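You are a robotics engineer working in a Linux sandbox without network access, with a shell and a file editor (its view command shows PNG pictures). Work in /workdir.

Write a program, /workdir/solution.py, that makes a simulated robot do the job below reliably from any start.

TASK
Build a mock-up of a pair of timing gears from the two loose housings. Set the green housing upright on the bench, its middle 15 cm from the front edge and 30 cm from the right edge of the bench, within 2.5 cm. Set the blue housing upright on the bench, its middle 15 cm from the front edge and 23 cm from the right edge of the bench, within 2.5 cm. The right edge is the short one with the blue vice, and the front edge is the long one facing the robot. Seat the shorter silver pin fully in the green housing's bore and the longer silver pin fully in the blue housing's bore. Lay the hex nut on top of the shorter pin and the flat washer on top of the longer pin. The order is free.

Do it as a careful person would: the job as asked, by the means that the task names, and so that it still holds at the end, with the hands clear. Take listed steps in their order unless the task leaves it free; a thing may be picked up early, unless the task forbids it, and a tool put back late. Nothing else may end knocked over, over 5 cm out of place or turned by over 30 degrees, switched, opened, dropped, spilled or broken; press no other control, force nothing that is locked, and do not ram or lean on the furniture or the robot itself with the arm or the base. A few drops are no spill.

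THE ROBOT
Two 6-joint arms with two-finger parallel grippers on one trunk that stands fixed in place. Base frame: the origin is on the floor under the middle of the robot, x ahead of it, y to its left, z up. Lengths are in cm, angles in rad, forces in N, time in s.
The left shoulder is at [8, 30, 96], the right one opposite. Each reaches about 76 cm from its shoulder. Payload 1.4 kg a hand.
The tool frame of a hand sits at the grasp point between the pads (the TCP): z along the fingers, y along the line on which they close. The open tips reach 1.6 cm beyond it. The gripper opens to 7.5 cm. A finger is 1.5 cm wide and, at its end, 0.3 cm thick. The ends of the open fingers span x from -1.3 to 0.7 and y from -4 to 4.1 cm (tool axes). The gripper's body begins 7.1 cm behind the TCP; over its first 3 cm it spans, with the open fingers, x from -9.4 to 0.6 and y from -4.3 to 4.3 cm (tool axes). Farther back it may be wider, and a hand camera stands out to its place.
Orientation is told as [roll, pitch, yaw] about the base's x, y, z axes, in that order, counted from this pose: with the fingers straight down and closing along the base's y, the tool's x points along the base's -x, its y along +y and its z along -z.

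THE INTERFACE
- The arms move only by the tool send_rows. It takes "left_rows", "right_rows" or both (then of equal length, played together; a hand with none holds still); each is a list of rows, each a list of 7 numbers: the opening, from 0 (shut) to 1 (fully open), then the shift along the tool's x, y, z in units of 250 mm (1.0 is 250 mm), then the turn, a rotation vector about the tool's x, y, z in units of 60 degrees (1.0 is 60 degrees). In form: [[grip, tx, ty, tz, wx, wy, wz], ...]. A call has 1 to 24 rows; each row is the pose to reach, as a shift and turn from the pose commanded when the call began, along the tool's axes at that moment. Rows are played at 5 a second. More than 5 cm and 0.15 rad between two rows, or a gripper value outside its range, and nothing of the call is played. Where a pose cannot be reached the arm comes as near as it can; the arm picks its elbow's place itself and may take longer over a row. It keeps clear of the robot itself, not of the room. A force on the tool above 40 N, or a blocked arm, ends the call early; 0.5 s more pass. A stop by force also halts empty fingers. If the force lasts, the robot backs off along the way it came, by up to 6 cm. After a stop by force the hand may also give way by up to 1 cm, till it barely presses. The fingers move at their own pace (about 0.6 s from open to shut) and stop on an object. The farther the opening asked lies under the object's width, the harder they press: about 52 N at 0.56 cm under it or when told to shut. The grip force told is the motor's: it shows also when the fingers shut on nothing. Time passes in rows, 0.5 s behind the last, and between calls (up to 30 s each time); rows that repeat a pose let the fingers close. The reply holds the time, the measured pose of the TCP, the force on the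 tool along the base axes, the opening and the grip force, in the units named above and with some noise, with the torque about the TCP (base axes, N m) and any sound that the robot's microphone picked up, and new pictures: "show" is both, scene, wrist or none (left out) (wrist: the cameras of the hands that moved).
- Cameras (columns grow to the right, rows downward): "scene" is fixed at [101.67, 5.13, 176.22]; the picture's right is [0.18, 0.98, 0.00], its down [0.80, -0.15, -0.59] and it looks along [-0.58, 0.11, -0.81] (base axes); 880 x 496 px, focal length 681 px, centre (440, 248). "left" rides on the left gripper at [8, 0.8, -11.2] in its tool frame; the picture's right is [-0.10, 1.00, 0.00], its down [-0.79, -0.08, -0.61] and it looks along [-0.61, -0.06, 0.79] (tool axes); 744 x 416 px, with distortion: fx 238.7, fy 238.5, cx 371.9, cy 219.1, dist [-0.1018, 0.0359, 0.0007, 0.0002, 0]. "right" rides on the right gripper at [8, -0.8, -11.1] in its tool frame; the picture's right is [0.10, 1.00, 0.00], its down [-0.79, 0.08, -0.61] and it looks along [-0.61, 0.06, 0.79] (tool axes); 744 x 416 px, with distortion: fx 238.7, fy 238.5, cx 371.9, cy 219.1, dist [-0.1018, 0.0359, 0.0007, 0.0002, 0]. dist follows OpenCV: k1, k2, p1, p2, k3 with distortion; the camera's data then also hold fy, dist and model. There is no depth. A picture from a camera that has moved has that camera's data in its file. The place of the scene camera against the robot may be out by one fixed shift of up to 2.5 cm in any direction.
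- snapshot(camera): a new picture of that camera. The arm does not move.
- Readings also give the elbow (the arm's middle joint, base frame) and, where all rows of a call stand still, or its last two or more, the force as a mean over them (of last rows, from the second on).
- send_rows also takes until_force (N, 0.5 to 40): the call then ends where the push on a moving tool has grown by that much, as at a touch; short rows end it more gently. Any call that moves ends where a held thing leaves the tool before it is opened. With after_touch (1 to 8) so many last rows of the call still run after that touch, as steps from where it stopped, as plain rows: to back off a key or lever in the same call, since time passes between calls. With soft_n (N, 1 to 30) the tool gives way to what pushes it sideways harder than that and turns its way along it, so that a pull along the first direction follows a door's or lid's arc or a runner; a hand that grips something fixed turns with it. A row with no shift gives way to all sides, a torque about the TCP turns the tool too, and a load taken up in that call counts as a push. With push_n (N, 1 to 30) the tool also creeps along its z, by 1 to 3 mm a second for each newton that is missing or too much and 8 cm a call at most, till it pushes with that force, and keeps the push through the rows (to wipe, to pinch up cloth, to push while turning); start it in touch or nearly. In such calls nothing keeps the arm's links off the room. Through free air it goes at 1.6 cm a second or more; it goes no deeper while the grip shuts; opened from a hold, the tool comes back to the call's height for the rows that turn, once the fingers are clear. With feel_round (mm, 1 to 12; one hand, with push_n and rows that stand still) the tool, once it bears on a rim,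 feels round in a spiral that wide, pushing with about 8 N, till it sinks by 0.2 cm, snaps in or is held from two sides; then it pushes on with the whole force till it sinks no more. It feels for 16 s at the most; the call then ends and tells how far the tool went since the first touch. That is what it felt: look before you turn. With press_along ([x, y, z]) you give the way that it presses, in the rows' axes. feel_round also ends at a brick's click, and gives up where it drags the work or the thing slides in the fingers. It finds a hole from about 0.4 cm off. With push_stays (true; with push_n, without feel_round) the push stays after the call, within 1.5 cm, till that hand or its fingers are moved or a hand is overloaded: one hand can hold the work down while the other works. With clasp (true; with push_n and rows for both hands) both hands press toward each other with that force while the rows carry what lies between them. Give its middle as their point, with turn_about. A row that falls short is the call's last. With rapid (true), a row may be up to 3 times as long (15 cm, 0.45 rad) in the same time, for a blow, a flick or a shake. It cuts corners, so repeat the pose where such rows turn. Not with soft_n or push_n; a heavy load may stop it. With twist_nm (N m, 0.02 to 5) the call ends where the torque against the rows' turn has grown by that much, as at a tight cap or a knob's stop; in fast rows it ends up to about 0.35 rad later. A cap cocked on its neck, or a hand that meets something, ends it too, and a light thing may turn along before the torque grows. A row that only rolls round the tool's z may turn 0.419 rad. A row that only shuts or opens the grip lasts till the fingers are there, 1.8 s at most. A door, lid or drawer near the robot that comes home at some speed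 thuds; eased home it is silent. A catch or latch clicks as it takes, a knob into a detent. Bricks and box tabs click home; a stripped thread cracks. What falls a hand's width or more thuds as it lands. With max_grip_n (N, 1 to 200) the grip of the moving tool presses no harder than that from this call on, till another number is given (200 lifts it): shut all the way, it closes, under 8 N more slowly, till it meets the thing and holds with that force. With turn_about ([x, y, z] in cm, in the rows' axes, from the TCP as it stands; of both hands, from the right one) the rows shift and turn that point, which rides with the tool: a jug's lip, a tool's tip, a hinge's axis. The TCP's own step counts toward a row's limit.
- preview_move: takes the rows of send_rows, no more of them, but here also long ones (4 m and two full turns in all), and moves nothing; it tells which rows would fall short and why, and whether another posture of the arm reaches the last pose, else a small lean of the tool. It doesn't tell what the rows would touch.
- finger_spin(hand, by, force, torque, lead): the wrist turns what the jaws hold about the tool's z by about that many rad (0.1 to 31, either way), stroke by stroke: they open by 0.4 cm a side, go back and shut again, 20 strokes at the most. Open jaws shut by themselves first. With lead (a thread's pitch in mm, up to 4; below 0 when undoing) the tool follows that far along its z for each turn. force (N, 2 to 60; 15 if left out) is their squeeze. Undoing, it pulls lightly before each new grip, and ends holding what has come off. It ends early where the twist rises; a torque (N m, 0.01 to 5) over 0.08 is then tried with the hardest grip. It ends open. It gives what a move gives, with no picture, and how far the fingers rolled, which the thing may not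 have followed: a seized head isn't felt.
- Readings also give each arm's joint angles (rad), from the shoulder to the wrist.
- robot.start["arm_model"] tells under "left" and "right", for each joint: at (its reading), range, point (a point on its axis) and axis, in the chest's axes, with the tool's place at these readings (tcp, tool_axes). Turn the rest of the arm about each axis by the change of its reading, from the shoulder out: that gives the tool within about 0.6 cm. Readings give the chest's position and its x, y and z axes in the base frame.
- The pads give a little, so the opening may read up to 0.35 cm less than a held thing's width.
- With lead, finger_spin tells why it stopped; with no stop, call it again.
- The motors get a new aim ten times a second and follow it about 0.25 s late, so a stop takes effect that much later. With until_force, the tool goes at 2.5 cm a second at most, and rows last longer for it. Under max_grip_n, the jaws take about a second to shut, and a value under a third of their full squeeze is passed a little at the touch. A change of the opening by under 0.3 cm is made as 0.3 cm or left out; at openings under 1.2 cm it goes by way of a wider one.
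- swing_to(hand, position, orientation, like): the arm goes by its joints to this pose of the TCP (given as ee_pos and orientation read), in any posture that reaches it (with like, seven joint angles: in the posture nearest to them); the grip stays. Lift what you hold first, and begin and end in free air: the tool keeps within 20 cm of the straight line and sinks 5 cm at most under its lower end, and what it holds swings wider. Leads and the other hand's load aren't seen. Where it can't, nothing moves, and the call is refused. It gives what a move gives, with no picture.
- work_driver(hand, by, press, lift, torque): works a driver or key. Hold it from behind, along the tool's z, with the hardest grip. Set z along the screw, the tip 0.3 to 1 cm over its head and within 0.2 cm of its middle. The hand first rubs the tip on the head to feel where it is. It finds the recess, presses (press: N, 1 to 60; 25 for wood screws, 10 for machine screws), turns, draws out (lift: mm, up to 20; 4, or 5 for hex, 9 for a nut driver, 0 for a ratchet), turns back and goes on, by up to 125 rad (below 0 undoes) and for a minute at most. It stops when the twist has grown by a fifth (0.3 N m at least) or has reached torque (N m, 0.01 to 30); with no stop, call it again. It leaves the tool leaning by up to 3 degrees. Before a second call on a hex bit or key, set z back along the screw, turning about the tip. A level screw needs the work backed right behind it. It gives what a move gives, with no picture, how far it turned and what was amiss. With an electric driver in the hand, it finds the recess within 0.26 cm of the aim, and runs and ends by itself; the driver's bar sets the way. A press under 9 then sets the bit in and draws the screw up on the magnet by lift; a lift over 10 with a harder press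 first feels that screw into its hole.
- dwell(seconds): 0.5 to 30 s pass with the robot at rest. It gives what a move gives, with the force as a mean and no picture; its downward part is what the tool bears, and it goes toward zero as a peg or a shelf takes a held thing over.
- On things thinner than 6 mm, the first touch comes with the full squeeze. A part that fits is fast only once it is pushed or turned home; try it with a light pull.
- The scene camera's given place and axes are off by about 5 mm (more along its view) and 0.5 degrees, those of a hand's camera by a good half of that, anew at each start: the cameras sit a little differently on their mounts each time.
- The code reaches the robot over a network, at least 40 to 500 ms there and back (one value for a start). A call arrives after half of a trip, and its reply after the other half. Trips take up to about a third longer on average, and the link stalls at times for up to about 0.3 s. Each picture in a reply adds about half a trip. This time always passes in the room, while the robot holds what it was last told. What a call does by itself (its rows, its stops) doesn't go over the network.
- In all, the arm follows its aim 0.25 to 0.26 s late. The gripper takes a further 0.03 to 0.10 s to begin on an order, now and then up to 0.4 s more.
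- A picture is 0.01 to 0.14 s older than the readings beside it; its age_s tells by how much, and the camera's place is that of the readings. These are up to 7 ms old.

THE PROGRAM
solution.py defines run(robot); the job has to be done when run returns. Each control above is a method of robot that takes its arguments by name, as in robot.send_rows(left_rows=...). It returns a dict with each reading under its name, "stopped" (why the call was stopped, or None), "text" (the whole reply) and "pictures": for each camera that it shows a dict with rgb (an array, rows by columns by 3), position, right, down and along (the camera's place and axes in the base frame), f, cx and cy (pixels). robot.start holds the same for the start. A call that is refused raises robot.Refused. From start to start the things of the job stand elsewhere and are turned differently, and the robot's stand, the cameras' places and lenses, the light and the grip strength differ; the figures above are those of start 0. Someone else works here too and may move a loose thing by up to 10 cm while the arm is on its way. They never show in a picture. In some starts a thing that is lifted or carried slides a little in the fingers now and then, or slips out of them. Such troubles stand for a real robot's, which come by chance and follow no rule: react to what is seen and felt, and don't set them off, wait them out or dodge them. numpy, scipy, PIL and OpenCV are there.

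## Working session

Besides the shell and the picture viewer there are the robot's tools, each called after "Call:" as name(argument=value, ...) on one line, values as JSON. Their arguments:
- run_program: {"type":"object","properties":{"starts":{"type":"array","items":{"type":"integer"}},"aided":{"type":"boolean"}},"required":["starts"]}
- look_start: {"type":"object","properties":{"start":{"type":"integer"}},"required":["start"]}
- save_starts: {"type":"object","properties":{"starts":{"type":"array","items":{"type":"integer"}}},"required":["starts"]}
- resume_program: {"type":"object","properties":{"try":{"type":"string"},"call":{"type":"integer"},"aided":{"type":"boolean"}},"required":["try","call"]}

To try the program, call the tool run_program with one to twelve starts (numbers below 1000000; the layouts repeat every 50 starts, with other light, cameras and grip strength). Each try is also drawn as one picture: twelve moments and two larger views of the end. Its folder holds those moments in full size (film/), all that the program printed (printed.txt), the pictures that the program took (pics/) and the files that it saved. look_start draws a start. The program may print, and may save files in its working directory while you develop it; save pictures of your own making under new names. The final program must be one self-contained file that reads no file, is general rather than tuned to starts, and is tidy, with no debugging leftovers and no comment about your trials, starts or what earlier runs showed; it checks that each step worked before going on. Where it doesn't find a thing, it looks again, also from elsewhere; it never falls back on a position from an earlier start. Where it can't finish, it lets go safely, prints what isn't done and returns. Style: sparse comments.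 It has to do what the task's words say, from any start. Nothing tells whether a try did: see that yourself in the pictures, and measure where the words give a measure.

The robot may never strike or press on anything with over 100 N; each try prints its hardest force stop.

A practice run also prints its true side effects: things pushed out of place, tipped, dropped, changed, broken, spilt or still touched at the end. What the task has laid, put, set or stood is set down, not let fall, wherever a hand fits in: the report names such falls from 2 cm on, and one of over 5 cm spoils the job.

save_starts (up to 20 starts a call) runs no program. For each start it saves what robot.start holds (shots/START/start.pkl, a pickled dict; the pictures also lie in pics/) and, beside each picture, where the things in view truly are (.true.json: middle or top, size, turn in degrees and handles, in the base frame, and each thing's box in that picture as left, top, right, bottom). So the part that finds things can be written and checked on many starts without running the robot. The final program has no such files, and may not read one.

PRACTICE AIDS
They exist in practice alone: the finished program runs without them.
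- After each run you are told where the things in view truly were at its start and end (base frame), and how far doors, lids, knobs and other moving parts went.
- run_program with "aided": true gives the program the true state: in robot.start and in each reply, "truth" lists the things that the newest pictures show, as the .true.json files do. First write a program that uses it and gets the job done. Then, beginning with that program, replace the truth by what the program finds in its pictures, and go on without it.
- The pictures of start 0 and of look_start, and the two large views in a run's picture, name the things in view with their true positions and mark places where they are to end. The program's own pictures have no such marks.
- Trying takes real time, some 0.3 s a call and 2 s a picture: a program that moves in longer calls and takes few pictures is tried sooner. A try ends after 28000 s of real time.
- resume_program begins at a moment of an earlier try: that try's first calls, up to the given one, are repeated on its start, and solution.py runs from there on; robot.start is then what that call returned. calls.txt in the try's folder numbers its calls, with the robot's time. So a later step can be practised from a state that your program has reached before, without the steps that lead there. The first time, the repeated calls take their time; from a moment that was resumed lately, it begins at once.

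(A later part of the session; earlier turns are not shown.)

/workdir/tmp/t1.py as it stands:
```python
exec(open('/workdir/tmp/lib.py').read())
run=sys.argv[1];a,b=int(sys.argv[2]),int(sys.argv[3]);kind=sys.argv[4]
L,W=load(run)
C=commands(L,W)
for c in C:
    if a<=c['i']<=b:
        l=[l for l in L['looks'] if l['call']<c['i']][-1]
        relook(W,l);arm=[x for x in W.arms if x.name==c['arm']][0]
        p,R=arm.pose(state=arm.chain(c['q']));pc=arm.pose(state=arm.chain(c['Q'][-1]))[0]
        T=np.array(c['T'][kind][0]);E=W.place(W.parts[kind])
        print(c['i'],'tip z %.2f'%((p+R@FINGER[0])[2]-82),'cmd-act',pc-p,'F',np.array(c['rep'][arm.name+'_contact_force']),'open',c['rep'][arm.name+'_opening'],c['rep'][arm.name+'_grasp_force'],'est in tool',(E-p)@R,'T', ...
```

Call:
run_program(starts=[52,60,63,64,65,66,67,68,69,101,102,107], aided=true)

```text
start 52: the program ran to its end; ended at 370 s after 218 calls; force stops 0; side effects: none; picture: runs/024_start52/film.png
truly, at the start (base frame, cm): spare bearing housing middle [55.8, 14.7, 83.0], turned 85.0 degrees; right bench top top [56.0, 29.0, 82.0], turned -90.0 degrees; chipped bearing housing middle [53.6, -15.6, 83.1], turned 158.0 degrees; short aluminium pin middle [62.9, 23.2, 84.4], turned 9.0 degrees; bore top [55.8, 14.7, 82.0], turned 105.0 degrees; aluminium pin middle [64.4, -6.1, 84.8], turned 74.0 degrees; bore top [53.6, -15.6, 82.0], turned 146.0 degrees; nut middle [47.7, 6.6, 82.4], turned -155.0 degrees; washer middle [43.8, -8.2, 82.1], turned 174.0 degrees; vice jaw middle [80.0, -28.7, 88.4], slid to 0.0 (shut 0.0, open 8.0); vice screw bar middle [80.0, -37.5, 86.6], turned to 0.0 degrees (shut 0.0, open 200.0)
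truly, at the end (base frame, cm): spare bearing housing middle [57.0, -0.9, 83.0], turned 69.0 degrees; right bench top top [56.0, 29.0, 82.0], turned -90.0 degrees; chipped bearing housing middle [57.0, -8.4, 83.1], turned 165.0 degrees; short aluminium pin middle [57.0, -0.9, 84.4], turned -16.0 degrees; bore top [57.0, -0.9, 82.0], turned 89.0 degrees; aluminium pin middle [57.1, -8.4, 84.8], turned 74.0 degrees; bore top [57.0, -8.4, 82.0], turned 153.0 degrees; nut middle [57.2, -1.1, 87.2], turned -150.0 degrees; washer middle [57.0, -8.5, 87.8], turned 158.0 degrees
truly, parts that move: vice jaw slides from 0 (shut) to 80 (open) mm: 0 at the start, 0 to 0 on the way, 0 at the end; vice screw bar turns from 0 (shut) to 200 (open) degrees: 0 at the start, 0 to 0 on the way, 0 at the end; spray bottle trigger turns from 0 (shut) to 20 (open) degrees: -0 at the start, -0 to -0 on the way, -0 at the end; parts scale tare button slides from 0 (shut) to 2 (open) mm: -0 at the start, -0 to -0 on the way, -0 at the end
blue 0.4 green 0.1 short 0.0 z2.4 long 0.1 z2.8 nut 0.3 z5.2 washer 0.1 z5.8
looks 60 cpu 21 []

start 60: the program ran to its end; ended at 433 s after 272 calls; force stops 0; side effects: none; picture: runs/024_start60/film.png
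truly, at the start (base frame, cm): spare bearing housing middle [47.1, 17.7, 83.0], turned 36.0 degrees; right bench top top [51.0, 34.0, 82.0], turned -90.0 degrees; chipped bearing housing middle [48.3, -19.0, 83.1], turned -177.0 degrees; short aluminium pin middle [50.9, 29.4, 84.4], turned 29.0 degrees; bore top [47.1, 17.7, 82.0], turned 56.0 degrees; aluminium pin middle [64.7, -0.5, 84.8], turned -172.0 degrees; bore top [48.3, -19.0, 82.0], turned 171.0 degrees; nut middle [55.3, 10.6, 82.4], turned -39.0 degrees; washer middle [46.2, -5.2, 82.1], turned -171.0 degrees; vice screw bar middle [75.0, -32.5, 86.6], turned to 0.0 degrees (shut 0.0, open 200.0); vice jaw middle [75.0, -23.7, 88.4], slid to 0.0 (shut 0.0, open 8.0)
truly, at the end (base frame, cm): spare bearing housing middle [52.4, 4.0, 83.0], turned 22.0 degrees; right bench top top [51.0, 34.0, 82.0], turned -90.0 degrees; chipped bearing housing middle [51.9, -3.2, 83.1], turned -160.0 degrees; short aluminium pin middle [52.4, 4.0, 84.4], turned 0.0 degrees; bore top [52.4, 4.0, 82.0], turned 42.0 degrees; aluminium pin middle [51.9, -3.2, 84.8], turned 169.0 degrees; bore top [51.9, -3.2, 82.0], turned -172.0 degrees; nut middle [52.3, 3.9, 87.2], turned -68.0 degrees; washer middle [51.6, -3.5, 87.8], turned 78.0 degrees; parts scale tare button middle [66.4, 25.5, 83.9], slid to -0.0 (shut 0.0, open 0.2)
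truly, parts that move: vice screw bar turns from 0 (shut) to 200 (open) degrees: 0 at the start, 0 to 0 on the way, 0 at the end; vice jaw slides from 0 (shut) to 80 (open) mm: 0 at the start, 0 to 0 on the way, 0 at the end; parts scale tare button slides from 0 (shut) to 2 (open) mm: -0 at the start, -0 to -0 on the way, -0 at the end; spray bottle trigger turns from 0 (shut) to 20 (open) degrees: -0 at the start, -0 to -0 on the way, -0 at the end
blue 0.2 green 0.4 short 0.0 z2.4 long 0.0 z2.8 nut 0.1 z5.2 washer 0.4 z5.8
looks 73 cpu 28 ['SLIP', 'washer it slipped out']

start 63: the program ran to its end; ended at 382 s after 203 calls; force stops 0; side effects: none; picture: runs/024_start63/film.png
truly, at the start (base frame, cm): spare bearing housing middle [47.8, 10.0, 83.0], turned 10.0 degrees; right bench top top [51.0, 29.0, 82.0], turned -90.0 degrees; chipped bearing housing middle [48.1, -15.2, 83.1], turned -7.0 degrees; short aluminium pin middle [54.4, 12.8, 84.4], turned -27.0 degrees; bore top [47.8, 10.0, 82.0], turned 30.0 degrees; aluminium pin middle [58.0, -5.5, 84.8], turned -95.0 degrees; bore top [48.1, -15.2, 82.0], turned -19.0 degrees; nut middle [42.3, -5.7, 82.4], turned 98.0 degrees; washer middle [46.3, -0.7, 82.1], turned -99.0 degrees
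truly, at the end (base frame, cm): spare bearing housing middle [52.0, -0.7, 83.0], turned 4.0 degrees; right bench top top [51.0, 29.0, 82.0], turned -90.0 degrees; chipped bearing housing middle [52.1, -8.1, 83.1], turned -2.0 degrees; short aluminium pin middle [52.0, -0.6, 84.4], turned -44.0 degrees; bore top [52.0, -0.7, 82.0], turned 24.0 degrees; aluminium pin middle [52.1, -8.1, 84.8], turned -93.0 degrees; bore top [52.1, -8.1, 82.0], turned -14.0 degrees; nut middle [51.9, -0.6, 87.2], turned 92.0 degrees; washer middle [52.2, -8.1, 87.8], turned -80.0 degrees; parts scale tare button middle [66.4, 20.5, 83.9], slid to -0.0 (shut 0.0, open 0.2)
truly, parts that move: parts scale tare button slides from 0 (shut) to 2 (open) mm: -0 at the start, -0 to -0 on the way, -0 at the end; vice jaw slides from 0 (shut) to 80 (open) mm: 0 at the start, 0 to 0 on the way, 0 at the end; vice screw bar turns from 0 (shut) to 200 (open) degrees: 0 at the start, 0 to 0 on the way, 0 at the end; spray bottle trigger turns from 0 (shut) to 20 (open) degrees: -0 at the start, -0 to -0 on the way, -0 at the end
blue 0.1 green 0.3 short 0.1 z2.4 long 0.0 z2.8 nut 0.1 z5.2 washer 0.1 z5.8
looks 57 cpu 21 []

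start 64: the program ran to its end; ended at 352 s after 203 calls; force stops 0; side effects: none; picture: runs/024_start64/film.png
truly, at the start (base frame, cm): spare bearing housing middle [48.1, 24.1, 83.0], turned -160.0 degrees; right bench top top [51.0, 29.0, 82.0], turned -90.0 degrees; chipped bearing housing middle [46.0, -19.9, 83.1], turned -4.0 degrees; short aluminium pin middle [57.1, 22.5, 84.4], turned -15.0 degrees; bore top [48.1, 24.1, 82.0], turned -140.0 degrees; aluminium pin middle [56.3, -21.8, 84.8], turned -96.0 degrees; bore top [46.0, -19.9, 82.0], turned -16.0 degrees; nut middle [41.6, -1.0, 82.4], turned -93.0 degrees; washer middle [40.6, -21.9, 82.1], turned -156.0 degrees; parts scale tare button middle [66.4, 20.5, 83.9], slid to -0.0 (shut 0.0, open 0.2)
truly, at the end (base frame, cm): spare bearing housing middle [51.9, -0.9, 83.0], turned 175.0 degrees; right bench top top [51.0, 29.0, 82.0], turned -90.0 degrees; chipped bearing housing middle [52.0, -8.2, 83.1], turned 20.0 degrees; short aluminium pin middle [52.0, -0.9, 84.4], turned -40.0 degrees; bore top [51.9, -0.9, 82.0], turned -165.0 degrees; aluminium pin middle [52.1, -8.2, 84.8], turned -81.0 degrees; bore top [52.0, -8.2, 82.0], turned 8.0 degrees; nut middle [52.0, -1.0, 87.2], turned -88.0 degrees; washer middle [51.8, -8.1, 87.8], turned -142.0 degrees
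truly, parts that move: parts scale tare button slides from 0 (shut) to 2 (open) mm: -0 at the start, -0 to -0 on the way, -0 at the end; vice jaw slides from 0 (shut) to 80 (open) mm: 0 at the start, 0 to 0 on the way, 0 at the end; vice screw bar turns from 0 (shut) to 200 (open) degrees: 0 at the start, 0 to 0 on the way, 0 at the end; spray bottle trigger turns from 0 (shut) to 20 (open) degrees: -0 at the start, -0 to -0 on the way, -0 at the end
blue 0.2 green 0.1 short 0.1 z2.4 long 0.1 z2.8 nut 0.1 z5.2 washer 0.3 z5.8
looks 60 cpu 19 []

start 65: the program ran to its end; ended at 364 s after 209 calls; force stops 0; side effects: none; picture: runs/024_start65/film.png
truly, at the start (base frame, cm): spare bearing housing middle [45.5, 3.5, 83.0], turned 6.0 degrees; right bench top top [51.0, 24.0, 82.0], turned -90.0 degrees; chipped bearing housing middle [46.9, -20.2, 83.1], turned -142.0 degrees; short aluminium pin middle [59.7, -0.5, 84.4], turned -9.0 degrees; bore top [45.5, 3.5, 82.0], turned 26.0 degrees; aluminium pin middle [59.8, -13.5, 84.8], turned -71.0 degrees; bore top [46.9, -20.2, 82.0], turned -154.0 degrees; nut middle [40.1, 11.8, 82.4], turned 99.0 degrees; washer middle [39.7, -21.4, 82.1], turned -140.0 degrees; parts scale tare button middle [66.4, 15.5, 83.9], slid to -0.0 (shut 0.0, open 0.2)
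truly, at the end (base frame, cm): spare bearing housing middle [52.6, -5.9, 83.0], turned -6.0 degrees; right bench top top [51.0, 24.0, 82.0], turned -90.0 degrees; chipped bearing housing middle [51.7, -13.0, 83.1], turned -135.0 degrees; short aluminium pin middle [52.6, -6.0, 84.4], turned -10.0 degrees; bore top [52.6, -5.9, 82.0], turned 14.0 degrees; aluminium pin middle [51.7, -13.0, 84.8], turned -57.0 degrees; bore top [51.7, -13.0, 82.0], turned -147.0 degrees; nut middle [52.4, -6.2, 87.2], turned 87.0 degrees; washer middle [51.9, -13.0, 87.8], turned -134.0 degrees
truly, parts that move: parts scale tare button slides from 0 (shut) to 2 (open) mm: -0 at the start, -0 to -0 on the way, -0 at the end; vice jaw slides from 0 (shut) to 80 (open) mm: 0 at the start, 0 to 0 on the way, 0 at the end; vice screw bar turns from 0 (shut) to 200 (open) degrees: 0 at the start, 0 to 0 on the way, 0 at the end; spray bottle trigger turns from 0 (shut) to 20 (open) degrees: -0 at the start, -0 to -0 on the way, -0 at the end
blue 0.3 green 0.6 short 0.1 z2.4 long 0.0 z2.8 nut 0.3 z5.2 washer 0.2 z5.8
looks 60 cpu 19 []

start 66: the program ran to its end; ended at 321 s after 206 calls; force stops 0; side effects: none; picture: runs/024_start66/film.png
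truly, at the start (base frame, cm): spare bearing housing middle [46.7, 19.2, 83.0], turned 114.0 degrees; right bench top top [51.0, 29.0, 82.0], turned -90.0 degrees; chipped bearing housing middle [44.9, -18.5, 83.1], turned 93.0 degrees; short aluminium pin middle [44.6, 10.5, 84.4], turned 85.0 degrees; bore top [46.7, 19.2, 82.0], turned 134.0 degrees; aluminium pin middle [57.6, -12.5, 84.8], turned -15.0 degrees; bore top [44.9, -18.5, 82.0], turned 81.0 degrees; nut middle [49.1, 6.3, 82.4], turned 45.0 degrees; washer middle [39.4, -10.9, 82.1], turned 140.0 degrees; parts scale tare button middle [66.4, 20.5, 83.9], slid to -0.0 (shut 0.0, open 0.2); pad of batch cards middle [70.0, 45.0, 82.4], turned -93.0 degrees; vice jaw middle [75.0, -28.7, 88.4], slid to 0.0 (shut 0.0, open 8.0); parts scale middle [75.0, 26.0, 82.9], turned -90.0 degrees; vice screw bar middle [75.0, -37.5, 86.6], turned to 0.0 degrees (shut 0.0, open 200.0); sponge middle [69.0, 8.0, 83.6]; rubber stamp middle [81.0, 45.0, 85.9], turned -86.0 degrees
truly, at the end (base frame, cm): spare bearing housing middle [51.9, -0.7, 83.0], turned 93.0 degrees; right bench top top [51.0, 29.0, 82.0], turned -90.0 degrees; chipped bearing housing middle [52.0, -8.3, 83.1], turned 105.0 degrees; short aluminium pin middle [51.9, -0.7, 84.4], turned 72.0 degrees; bore top [51.9, -0.7, 82.0], turned 113.0 degrees; aluminium pin middle [52.0, -8.4, 84.8], turned -7.0 degrees; bore top [52.0, -8.3, 82.0], turned 93.0 degrees; nut middle [51.7, -1.0, 87.2], turned 34.0 degrees; washer middle [51.9, -8.5, 87.8], turned 133.0 degrees; parts scale tare button middle [66.4, 20.5, 83.9], slid to -0.0 (shut 0.0, open 0.2)
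truly, parts that move: parts scale tare button slides from 0 (shut) to 2 (open) mm: -0 at the start, -0 to -0 on the way, -0 at the end; vice jaw slides from 0 (shut) to 80 (open) mm: 0 at the start, 0 to 0 on the way, 0 at the end; vice screw bar turns from 0 (shut) to 200 (open) degrees: 0 at the start, 0 to 0 on the way, 0 at the end; spray bottle trigger turns from 0 (shut) to 20 (open) degrees: -0 at the start, -0 to -0 on the way, -0 at the end
blue 0.3 green 0.3 short 0.0 z2.4 long 0.1 z2.8 nut 0.4 z5.2 washer 0.1 z5.8
looks 57 cpu 19 []

start 67: the program ran to its end; ended at 372 s after 206 calls; force stops 0; side effects: none; picture: runs/024_start67/film.png
truly, at the start (base frame, cm): spare bearing housing middle [51.1, 22.6, 83.0], turned 89.0 degrees; right bench top top [56.0, 29.0, 82.0], turned -90.0 degrees; chipped bearing housing middle [50.3, -25.1, 83.1], turned 45.0 degrees; short aluminium pin middle [53.7, 12.1, 84.4], turned 110.0 degrees; bore top [51.1, 22.6, 82.0], turned 109.0 degrees; aluminium pin middle [58.3, -17.1, 84.8], turned -113.0 degrees; bore top [50.3, -25.1, 82.0], turned 33.0 degrees; nut middle [45.7, 5.3, 82.4], turned 161.0 degrees; washer middle [47.8, -2.6, 82.1], turned 42.0 degrees
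truly, at the end (base frame, cm): spare bearing housing middle [57.0, -0.8, 83.0], turned 82.0 degrees; right bench top top [56.0, 29.0, 82.0], turned -90.0 degrees; chipped bearing housing middle [57.1, -8.4, 83.1], turned 63.0 degrees; short aluminium pin middle [57.0, -0.8, 84.4], turned 99.0 degrees; bore top [57.0, -0.8, 82.0], turned 102.0 degrees; aluminium pin middle [57.1, -8.4, 84.8], turned -103.0 degrees; bore top [57.1, -8.4, 82.0], turned 51.0 degrees; nut middle [57.1, -1.0, 87.2], turned 150.0 degrees; washer middle [56.8, -8.7, 87.8], turned 36.0 degrees
truly, parts that move: vice jaw slides from 0 (shut) to 80 (open) mm: 0 at the start, 0 to 0 on the way, 0 at the end; vice screw bar turns from 0 (shut) to 200 (open) degrees: 0 at the start, 0 to 0 on the way, 0 at the end; parts scale tare button slides from 0 (shut) to 2 (open) mm: -0 at the start, -0 to -0 on the way, -0 at the end; spray bottle trigger turns from 0 (shut) to 20 (open) degrees: -0 at the start, -0 to -0 on the way, -0 at the end
blue 0.4 green 0.2 short 0.0 z2.4 long 0.0 z2.8 nut 0.2 z5.2 washer 0.4 z5.8
looks 61 cpu 22 []

start 68: the program ran to its end; ended at 380 s after 222 calls; force stops 0; side effects: none; picture: runs/024_start68/film.png
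truly, at the start (base frame, cm): spare bearing housing middle [48.5, 17.2, 83.0], turned 9.0 degrees; right bench top top [56.0, 24.0, 82.0], turned -90.0 degrees; chipped bearing housing middle [50.9, -21.5, 83.1], turned 123.0 degrees; short aluminium pin middle [63.0, 15.8, 84.4], turned -135.0 degrees; bore top [48.5, 17.2, 82.0], turned 29.0 degrees; aluminium pin middle [69.6, -29.5, 84.8], turned -27.0 degrees; bore top [50.9, -21.5, 82.0], turned 111.0 degrees; nut middle [55.9, 6.1, 82.4], turned 87.0 degrees; washer middle [47.9, -9.2, 82.1], turned 166.0 degrees
truly, at the end (base frame, cm): spare bearing housing middle [57.0, -5.6, 83.0], turned -9.0 degrees; right bench top top [56.0, 24.0, 82.0], turned -90.0 degrees; chipped bearing housing middle [56.8, -13.2, 83.1], turned 129.0 degrees; short aluminium pin middle [57.0, -5.6, 84.4], turned -157.0 degrees; bore top [57.0, -5.6, 82.0], turned 11.0 degrees; aluminium pin middle [56.8, -13.3, 84.8], turned -9.0 degrees; bore top [56.8, -13.2, 82.0], turned 117.0 degrees; nut middle [57.0, -5.7, 87.2], turned 86.0 degrees; washer middle [56.9, -13.4, 87.8], turned 152.0 degrees
truly, parts that move: vice jaw slides from 0 (shut) to 80 (open) mm: 0 at the start, 0 to 0 on the way, 0 at the end; vice screw bar turns from 0 (shut) to 200 (open) degrees: 0 at the start, 0 to 0 on the way, 0 at the end; spray bottle trigger turns from 0 (shut) to 20 (open) degrees: -0 at the start, -0 to -0 on the way, -0 at the end; parts scale tare button slides from 0 (shut) to 2 (open) mm: -0 at the start, -0 to -0 on the way, -0 at the end; third right small parts cabinet drawer slides from 0 (shut) to 125 (open) mm: 0 at the start, 0 to 0 on the way, 0 at the end; bottom right small parts cabinet drawer slides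 from 0 (shut) to 125 (open) mm: 0 at the start, 0 to 0 on the way, 0 at the end
blue 0.3 green 0.4 short 0.0 z2.4 long 0.1 z2.8 nut 0.1 z5.2 washer 0.1 z5.8
looks 62 cpu 24 []

start 69: the program ran to its end; ended at 370 s after 212 calls; force stops 0; side effects: none; picture: runs/024_start69/film.png
truly, at the start (base frame, cm): spare bearing housing middle [40.4, 21.5, 83.0], turned -37.0 degrees; right bench top top [46.0, 29.0, 82.0], turned -90.0 degrees; chipped bearing housing middle [39.7, -25.9, 83.1], turned -82.0 degrees; short aluminium pin middle [47.9, 8.0, 84.4], turned -176.0 degrees; bore top [40.4, 21.5, 82.0], turned -17.0 degrees; aluminium pin middle [49.6, -23.9, 84.8], turned 74.0 degrees; bore top [39.7, -25.9, 82.0], turned -94.0 degrees; nut middle [41.4, 10.6, 82.4], turned 156.0 degrees; washer middle [40.6, -14.6, 82.1], turned 93.0 degrees; parts scale tare button middle [61.4, 20.5, 83.9], slid to -0.0 (shut 0.0, open 0.2); pad of batch cards middle [65.0, 45.0, 82.4], turned -93.0 degrees; parts scale middle [70.0, 26.0, 82.9], turned -90.0 degrees; sponge middle [64.0, 8.0, 83.6]
truly, at the end (base frame, cm): spare bearing housing middle [47.0, -1.6, 83.0], turned -80.0 degrees; right bench top top [46.0, 29.0, 82.0], turned -90.0 degrees; chipped bearing housing middle [47.3, -8.1, 83.1], turned -61.0 degrees; short aluminium pin middle [47.1, -1.5, 84.4], turned 174.0 degrees; bore top [47.0, -1.6, 82.0], turned -60.0 degrees; aluminium pin middle [47.2, -8.1, 84.8], turned 94.0 degrees; bore top [47.3, -8.1, 82.0], turned -73.0 degrees; nut middle [47.1, -1.7, 87.2], turned 165.0 degrees; washer middle [47.2, -8.2, 87.8], turned 102.0 degrees; parts scale tare button middle [61.4, 20.5, 83.9], slid to -0.0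 (shut 0.0, open 0.2); pad of batch cards middle [65.0, 45.0, 82.4], turned -93.0 degrees; vice jaw middle [70.0, -28.7, 88.4], slid to 0.0 (shut 0.0, open 8.0); vice screw bar middle [70.0, -37.5, 86.6], turned to 0.0 degrees (shut 0.0, open 200.0)
truly, parts that move: parts scale tare button slides from 0 (shut) to 2 (open) mm: -0 at the start, -0 to -0 on the way, -0 at the end; vice jaw slides from 0 (shut) to 80 (open) mm: 0 at the start, 0 to 0 on the way, 0 at the end; vice screw bar turns from 0 (shut) to 200 (open) degrees: 0 at the start, 0 to 0 on the way, 0 at the end; spray bottle trigger turns from 0 (shut) to 20 (open) degrees: -0 at the start, -0 to -0 on the way, -0 at the end
blue 0.3 green 0.6 short 0.1 z2.4 long 0.1 z2.8 nut 0.2 z5.2 washer 0.1 z5.8
looks 60 cpu 19 []

start 101: the program ran to its end; ended at 361 s after 208 calls; force stops 0; side effects: none; picture: runs/024_start101/film.png
truly, at the start (base frame, cm): spare bearing housing middle [51.0, 22.7, 83.0], turned 173.0 degrees; right bench top top [56.0, 34.0, 82.0], turned -90.0 degrees; chipped bearing housing middle [50.5, -8.5, 83.1], turned -84.0 degrees; short aluminium pin middle [54.2, 11.2, 84.4], turned 82.0 degrees; bore top [51.0, 22.7, 82.0], turned -167.0 degrees; aluminium pin middle [62.0, -19.1, 84.8], turned 64.0 degrees; bore top [50.5, -8.5, 82.0], turned -96.0 degrees; nut middle [49.5, -2.5, 82.4], turned 127.0 degrees; washer middle [43.9, 2.4, 82.1], turned 80.0 degrees; vice screw bar middle [80.0, -32.5, 86.6], turned to 0.0 degrees (shut 0.0, open 200.0); vice jaw middle [80.0, -23.7, 88.4], slid to 0.0 (shut 0.0, open 8.0)
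truly, at the end (base frame, cm): spare bearing housing middle [57.0, 4.0, 83.0], turned 156.0 degrees; right bench top top [56.0, 34.0, 82.0], turned -90.0 degrees; chipped bearing housing middle [56.9, -3.4, 83.1], turned -82.0 degrees; short aluminium pin middle [57.1, 3.9, 84.4], turned 77.0 degrees; bore top [57.0, 4.0, 82.0], turned 176.0 degrees; aluminium pin middle [56.8, -3.4, 84.8], turned 81.0 degrees; bore top [56.9, -3.4, 82.0], turned -94.0 degrees; nut middle [57.1, 4.1, 87.2], turned 154.0 degrees; washer middle [56.9, -3.5, 87.8], turned 71.0 degrees
truly, parts that move: vice screw bar turns from 0 (shut) to 200 (open) degrees: 0 at the start, 0 to 0 on the way, 0 at the end; vice jaw slides from 0 (shut) to 80 (open) mm: 0 at the start, 0 to 0 on the way, 0 at the end; spray bottle trigger turns from 0 (shut) to 20 (open) degrees: -0 at the start, -0 to -0 on the way, -0 at the end; parts scale tare button slides from 0 (shut) to 2 (open) mm: -0 at the start, -0 to -0 on the way, -0 at the end
blue 0.4 green 0.0 short 0.1 z2.4 long 0.1 z2.8 nut 0.2 z5.2 washer 0.1 z5.8
looks 58 cpu 23 []

start 102: the program ran to its end; ended at 417 s after 206 calls; force stops 0; side effects: none; picture: runs/024_start102/film.png
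truly, at the start (base frame, cm): spare bearing housing middle [55.8, 14.7, 83.0], turned 85.0 degrees; right bench top top [56.0, 29.0, 82.0], turned -90.0 degrees; chipped bearing housing middle [53.6, -15.6, 83.1], turned 158.0 degrees; short aluminium pin middle [62.9, 23.2, 84.4], turned 9.0 degrees; bore top [55.8, 14.7, 82.0], turned 105.0 degrees; aluminium pin middle [64.4, -6.1, 84.8], turned 74.0 degrees; bore top [53.6, -15.6, 82.0], turned 146.0 degrees; nut middle [47.7, 6.6, 82.4], turned -155.0 degrees; washer middle [43.8, -8.2, 82.1], turned 174.0 degrees; vice jaw middle [80.0, -28.7, 88.4], slid to 0.0 (shut 0.0, open 8.0); vice screw bar middle [80.0, -37.5, 86.6], turned to 0.0 degrees (shut 0.0, open 200.0)
truly, at the end (base frame, cm): spare bearing housing middle [57.1, -0.8, 83.0], turned 67.0 degrees; right bench top top [56.0, 29.0, 82.0], turned -90.0 degrees; chipped bearing housing middle [57.2, -8.2, 83.1], turned 157.0 degrees; short aluminium pin middle [57.1, -0.9, 84.4], turned -17.0 degrees; bore top [57.1, -0.8, 82.0], turned 87.0 degrees; aluminium pin middle [57.2, -8.2, 84.8], turned 75.0 degrees; bore top [57.2, -8.2, 82.0], turned 145.0 degrees; nut middle [57.3, -1.0, 87.2], turned -151.0 degrees; washer middle [57.1, -8.1, 87.8], turned 160.0 degrees
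truly, parts that move: vice jaw slides from 0 (shut) to 80 (open) mm: 0 at the start, 0 to 0 on the way, 0 at the end; vice screw bar turns from 0 (shut) to 200 (open) degrees: 0 at the start, 0 to 0 on the way, 0 at the end; spray bottle trigger turns from 0 (shut) to 20 (open) degrees: -0 at the start, -0 to -0 on the way, -0 at the end; parts scale tare button slides from 0 (shut) to 2 (open) mm: -0 at the start, -0 to -0 on the way, -0 at the end
blue 0.3 green 0.2 short 0.1 z2.4 long 0.0 z2.8 nut 0.2 z5.2 washer 0.1 z5.8
looks 62 cpu 23 []

start 107: the program ran to its end; ended at 322 s after 192 calls; force stops 0; side effects: none; picture: runs/024_start107/film.png
truly, at the start (base frame, cm): spare bearing housing middle [48.4, 28.6, 83.0], turned -76.0 degrees; right bench top top [51.0, 34.0, 82.0], turned -90.0 degrees; chipped bearing housing middle [45.4, -6.6, 83.1], turned 161.0 degrees; short aluminium pin middle [58.0, 31.0, 84.4], turned 67.0 degrees; bore top [48.4, 28.6, 82.0], turned -56.0 degrees; aluminium pin middle [59.3, -2.9, 84.8], turned 120.0 degrees; bore top [45.4, -6.6, 82.0], turned 149.0 degrees; nut middle [49.2, 15.3, 82.4], turned 64.0 degrees; washer middle [52.5, -12.1, 82.1], turned 133.0 degrees; vice screw bar middle [75.0, -32.5, 86.6], turned to 0.0 degrees (shut 0.0, open 200.0); vice jaw middle [75.0, -23.7, 88.4], slid to 0.0 (shut 0.0, open 8.0)
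truly, at the end (base frame, cm): spare bearing housing middle [52.3, 4.2, 83.0], turned -104.0 degrees; right bench top top [51.0, 34.0, 82.0], turned -90.0 degrees; chipped bearing housing middle [52.3, -3.3, 83.1], turned 159.0 degrees; short aluminium pin middle [52.2, 4.3, 84.4], turned 37.0 degrees; bore top [52.3, 4.2, 82.0], turned -84.0 degrees; aluminium pin middle [52.3, -3.3, 84.8], turned 123.0 degrees; bore top [52.3, -3.3, 82.0], turned 147.0 degrees; nut middle [52.1, 4.2, 87.2], turned 87.0 degrees; washer middle [52.2, -3.1, 87.8], turned 135.0 degrees; parts scale tare button middle [66.4, 25.5, 83.9], slid to -0.0 (shut 0.0, open 0.2)
truly, parts that move: vice screw bar turns from 0 (shut) to 200 (open) degrees: 0 at the start, 0 to 0 on the way, 0 at the end; vice jaw slides from 0 (shut) to 80 (open) mm: 0 at the start, 0 to 0 on the way, 0 at the end; parts scale tare button slides from 0 (shut) to 2 (open) mm: -0 at the start, -0 to -0 on the way, -0 at the end; spray bottle trigger turns from 0 (shut) to 20 (open) degrees: -0 at the start, -0 to -0 on the way, -0 at the end
blue 0.4 green 0.4 short 0.1 z2.4 long 0.0 z2.8 nut 0.1 z5.2 washer 0.2 z5.8
looks 57 cpu 19 []
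```

```bash
cd /workdir && wc -l src/*.py && ls runs | tail -30
```

```text
   60 src/a_head.py
  190 src/b_view.py
  111 src/c_find.py
   59 src/d_filter.py
  218 src/e_arm.py
  319 src/f_world.py
  102 src/g_plan.py
  464 src/h_job.py
 1523 total
018_start0
018_start3
019_start50
019_start51
019_start52
019_start53
019_start54
019_start55
019_start56
019_start57
019_start58
019_start59
019_start61
019_start62
020_start52
021_start52
022_start52
023_start52
024_start101
024_start102
024_start107
024_start52
024_start60
024_start63
024_start64
024_start65
024_start66
024_start67
024_start68
024_start69
```

```bash
cd /workdir && grep -n -B12 -A12 -i "slipped" runs/024_start60/out.txt | cut -c1-260
```

```text
114-     L50 r bl 0.65/1.0 lo 0.67/2.4 nu 0.73/2.1 wa 0.69/2.1 jump [-0.38  0.11 -0.11]
115-     L51 r wa 0.70/2.6 jump [-0.2   0.07 -0.25]
116-188 touch [0.23] [0.4  0.01 0.28] | T [-5.7 -2. ] z-0.03 tilt 0
117-     L52 r wa 0.52/0.8 jump [-0.08  0.03 -0.14]
118-201 touch [0.16] [ 0.11 -0.04  0.21] | T [-5.7 -2. ] z-0.03 tilt 0
119-     L53 r wa 0.50/1.5 jump [-0.19  0.1  -0.11]
120-203 at [-0.13  0.15  0.  ] | T [-5.7 -2. ] z-0.03 tilt 0
121-204 grip 2.28 | T [-5.8 -1.8] z-0.03 tilt 0
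122-205 grip 2.26 | T [-5.8 -1.8] z-0.03 tilt 0
123-205 leg 1 1.40 | T [-5.8 -1.8] z-0.03 tilt 0
124-208 leg 8 5.86 | T [-5.9 -1.8] z1.28 tilt 0
125-   !! stopped call 211: stopped in row 10 (right hand): the held thing left the tool; the commanded pose is now the measured one
126:211 slipped 0.00 [51.08 -2.69 89.33] | T [-14.4  -5. ] z-0.03 tilt 180
127:211 TROUBLE washer it slipped out | T [-14.4  -5. ] z-0.03 tilt 180
128-     L54 s bl 0.76/0.1 gr 0.77/0.4 lo 0.44/0.6 sh 0.46/1.2 nu 0.44/1.0 edges [-0.13   nan] [7] jump 
129-213 find washer
130-     L55 r bl 0.80/0.6 gr 0.72/0.9 lo 0.63/0.2 edges [-0.2   0.15] [5 2] jump [-0.17 -0.08  0.02]
131-     L56 r bl 0.73/0.4 gr 0.74/0.7 lo 0.78/0.4 sh 0.52/1.1 edges [-0.23   nan] [3] jump [-0.06 -0.05  0.05]
132-     L57 r bl 0.65/1.0 gr 0.76/1.3 lo 0.85/2.5 jump [-0.22  0.1  -0.03]
133-     L58 r bl 0.77/1.6 gr 0.72/0.5 lo 0.62/0.7 edges [-0.1   0.15] [1 2] jump [-0.03  0.09  0.2 ]
134-     L59 s bl 0.78/0.1 gr 0.77/0.4 lo 0.46/0.6 sh 0.47/1.3 nu 0.43/0.8 edges [-0.11   nan] [7] jump 
135-     L60 s bl 0.78/0.1 gr 0.77/0.4 lo 0.46/0.6 sh 0.45/1.3 nu 0.43/1.0 edges [-0.11   nan] [7] jump 
136-     L61 r edges [ 0.03 -0.05] [6 4] jump [-0.04 -0.01 -0.01]
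137-     also wa* 0.39/0.0 wa 0.43/0.3
138-     L62 r wa 0.42/2.6 edges [ 0.05 -0.12] [6 4] jump [ 0.03  0.21 -0.  ]
139-228 plan washer None right [10.   35.68 31.26 15.  ] cost 0.93
```

```bash
cd /workdir && sed -n 100,175p runs/024_start60/out.txt | cut -c1-220; python3 tmp/t1.py runs/024_start60 203 213 washer 2>&1 | cut -c1-260 | head -40
```

```text
     L44 l bl 0.71/0.7 gr 0.87/0.4 lo 0.65/1.3 sh 0.62/0.9 nu 0.81/0.4 jump [ 0.03 -0.    0.1 ]
     L45 l bl 0.76/1.4 gr 0.89/0.1 lo 0.73/2.0 sh 0.49/0.0 nu 0.83/0.9 jump [-0.05 -0.15  0.06]
156 at [-0.11  0.26  0.01] | T [2.9 6.6] z0.00 tilt 0
157 grip 1.75 | T [2.9 6.8] z0.00 tilt 0
157 leg 3 1.60 | T [2.9 6.8] z0.00 tilt 0
159 leg 6 4.44 | T [2.3 5.2] z1.60 tilt 0
     L46 l bl 0.76/0.4 gr 0.77/0.4 lo 0.63/1.0 sh 0.75/1.3 nu 0.70/0.3 wa 0.58/0.5 jump [0.08 0.15 0.07]
     L47 l bl 0.82/0.7 gr 0.81/0.1 lo 0.55/0.7 sh 0.72/0.5 nu 0.70/0.2 wa 0.58/0.7 jump [-0.06  0.04 -0.06]
171 down [-0.02  0.05  0.01] | T [-0.1 -0.1] z4.80 tilt 1
     L48 l bl 0.71/0.4 gr 0.86/0.5 lo 0.60/0.8 sh 0.67/1.4 nu 0.73/0.8 wa 0.59/0.9 jump [-0.07 -0.16 -0.01]
174 left [ 0.05 -0.18  0.  ] True | T [-0.1 -0.1] z4.80 tilt 0
     L49 s bl 0.77/0.1 gr 0.78/0.4 lo 0.45/0.5 sh 0.45/1.0 nu 0.40/0.6 wa 0.44/0.7 edges [-0.16   nan] [7] jump 
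176 plan washer None right [10.   22.69 31.27 15.  ] cost 0.89
176 plan washer None right [10.   22.69 31.27 15.  ] cost 0.89
     L50 r bl 0.65/1.0 lo 0.67/2.4 nu 0.73/2.1 wa 0.69/2.1 jump [-0.38  0.11 -0.11]
     L51 r wa 0.70/2.6 jump [-0.2   0.07 -0.25]
188 touch [0.23] [0.4  0.01 0.28] | T [-5.7 -2. ] z-0.03 tilt 0
     L52 r wa 0.52/0.8 jump [-0.08  0.03 -0.14]
201 touch [0.16] [ 0.11 -0.04  0.21] | T [-5.7 -2. ] z-0.03 tilt 0
     L53 r wa 0.50/1.5 jump [-0.19  0.1  -0.11]
203 at [-0.13  0.15  0.  ] | T [-5.7 -2. ] z-0.03 tilt 0
204 grip 2.28 | T [-5.8 -1.8] z-0.03 tilt 0
205 grip 2.26 | T [-5.8 -1.8] z-0.03 tilt 0
205 leg 1 1.40 | T [-5.8 -1.8] z-0.03 tilt 0
208 leg 8 5.86 | T [-5.9 -1.8] z1.28 tilt 0
   !! stopped call 211: stopped in row 10 (right hand): the held thing left the tool; the commanded pose is now the measured one
211 slipped 0.00 [51.08 -2.69 89.33] | T [-14.4  -5. ] z-0.03 tilt 180
211 TROUBLE washer it slipped out | T [-14.4  -5. ] z-0.03 tilt 180
     L54 s bl 0.76/0.1 gr 0.77/0.4 lo 0.44/0.6 sh 0.46/1.2 nu 0.44/1.0 edges [-0.13   nan] [7] jump 
213 find washer
     L55 r bl 0.80/0.6 gr 0.72/0.9 lo 0.63/0.2 edges [-0.2   0.15] [5 2] jump [-0.17 -0.08  0.02]
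     L56 r bl 0.73/0.4 gr 0.74/0.7 lo 0.78/0.4 sh 0.52/1.1 edges [-0.23   nan] [3] jump [-0.06 -0.05  0.05]
     L57 r bl 0.65/1.0 gr 0.76/1.3 lo 0.85/2.5 jump [-0.22  0.1  -0.03]
     L58 r bl 0.77/1.6 gr 0.72/0.5 lo 0.62/0.7 edges [-0.1   0.15] [1 2] jump [-0.03  0.09  0.2 ]
     L59 s bl 0.78/0.1 gr 0.77/0.4 lo 0.46/0.6 sh 0.47/1.3 nu 0.43/0.8 edges [-0.11   nan] [7] jump 
     L60 s bl 0.78/0.1 gr 0.77/0.4 lo 0.46/0.6 sh 0.45/1.3 nu 0.43/1.0 edges [-0.11   nan] [7] jump 
     L61 r edges [ 0.03 -0.05] [6 4] jump [-0.04 -0.01 -0.01]
     also wa* 0.39/0.0 wa 0.43/0.3
     L62 r wa 0.42/2.6 edges [ 0.05 -0.12] [6 4] jump [ 0.03  0.21 -0.  ]
228 plan washer None right [10.   35.68 31.26 15.  ] cost 0.93
228 plan washer None right [10.   35.68 31.26 15.  ] cost 0.93
     L63 r wa 0.45/1.2 jump [-0.09  0.06 -0.04]
     L64 r wa 0.66/0.8 jump [-0.06  0.02 -0.1 ]
243 touch [0.14] [ 0.06 -0.04  0.19] | T [-14.4  -5. ] z-0.03 tilt 180
     L65 r wa 0.73/0.5 jump [-0.04 -0.03 -0.04]
245 at [ 0.05 -0.11  0.07] | T [-14.4  -5. ] z-0.03 tilt 180
246 grip 2.28 | T [-14.2  -5. ] z-0.03 tilt 179
247 grip 2.26 | T [-14.2  -5. ] z-0.03 tilt 179
247 leg 10 1.41 | T [-14.2  -5. ] z-0.03 tilt 179
249 leg 5 5.73 | T [-5.2 -1.7] z1.58 tilt 170
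     L66 r bl 0.75/0.7 gr 0.80/2.2 lo 0.65/0.4 sh 0.52/1.2 nu 0.69/0.9 wa 0.62/0.8 jump [-0.27  0.07  0.12]
     L67 r bl 0.68/0.6 gr 0.80/0.6 lo 0.62/0.6 sh 0.56/0.1 nu 0.68/1.0 wa 0.58/0.4 jump [-0.02 -0.03 -0.06]
260 down [-0.07 -0.08  0.3 ] | T [-0.3 -0.3] z6.08 tilt 165
     L68 r bl 0.75/0.9 gr 0.75/0.7 sh 0.44/1.9 nu 0.68/1.4 wa 0.76/0.6 jump [-0.09 -0.06 -0.01]
263 left [-0.23 -0.23  0.  ] True | T [-0.3 -0.3] z5.67 tilt 180
     L69 s bl 0.78/0.1 gr 0.77/0.4 lo 0.58/1.2 sh 0.42/0.4 nu 0.44/1.0 edges [-0.11   nan] [7] jump 
     L70 s bl 0.78/0.1 gr 0.77/0.4 lo 0.58/1.2 sh 0.42/0.4 nu 0.44/1.0 edges [-0.11   nan] [7] jump 
266 find blue
     L71 r bl 0.69/0.4 gr 0.70/0.7 wa 0.77/1.9 edges [-0.15  0.3 ] [4 1] jump [-0.09 -0.15 -0.07]
268 find short
     L72 l bl 0.69/0.4 gr 0.78/0.4 sh 0.59/1.5 nu 0.71/1.4 jump [0.02 0.16 0.05]
Traceback (most recent call last):
  File "/workdir/tmp/t1.py", line 3, in <module>
    L,W=load(run)
        ~~~~^^^^^
  File "<string>", line 11, in load
IndexError: list index out of range
```

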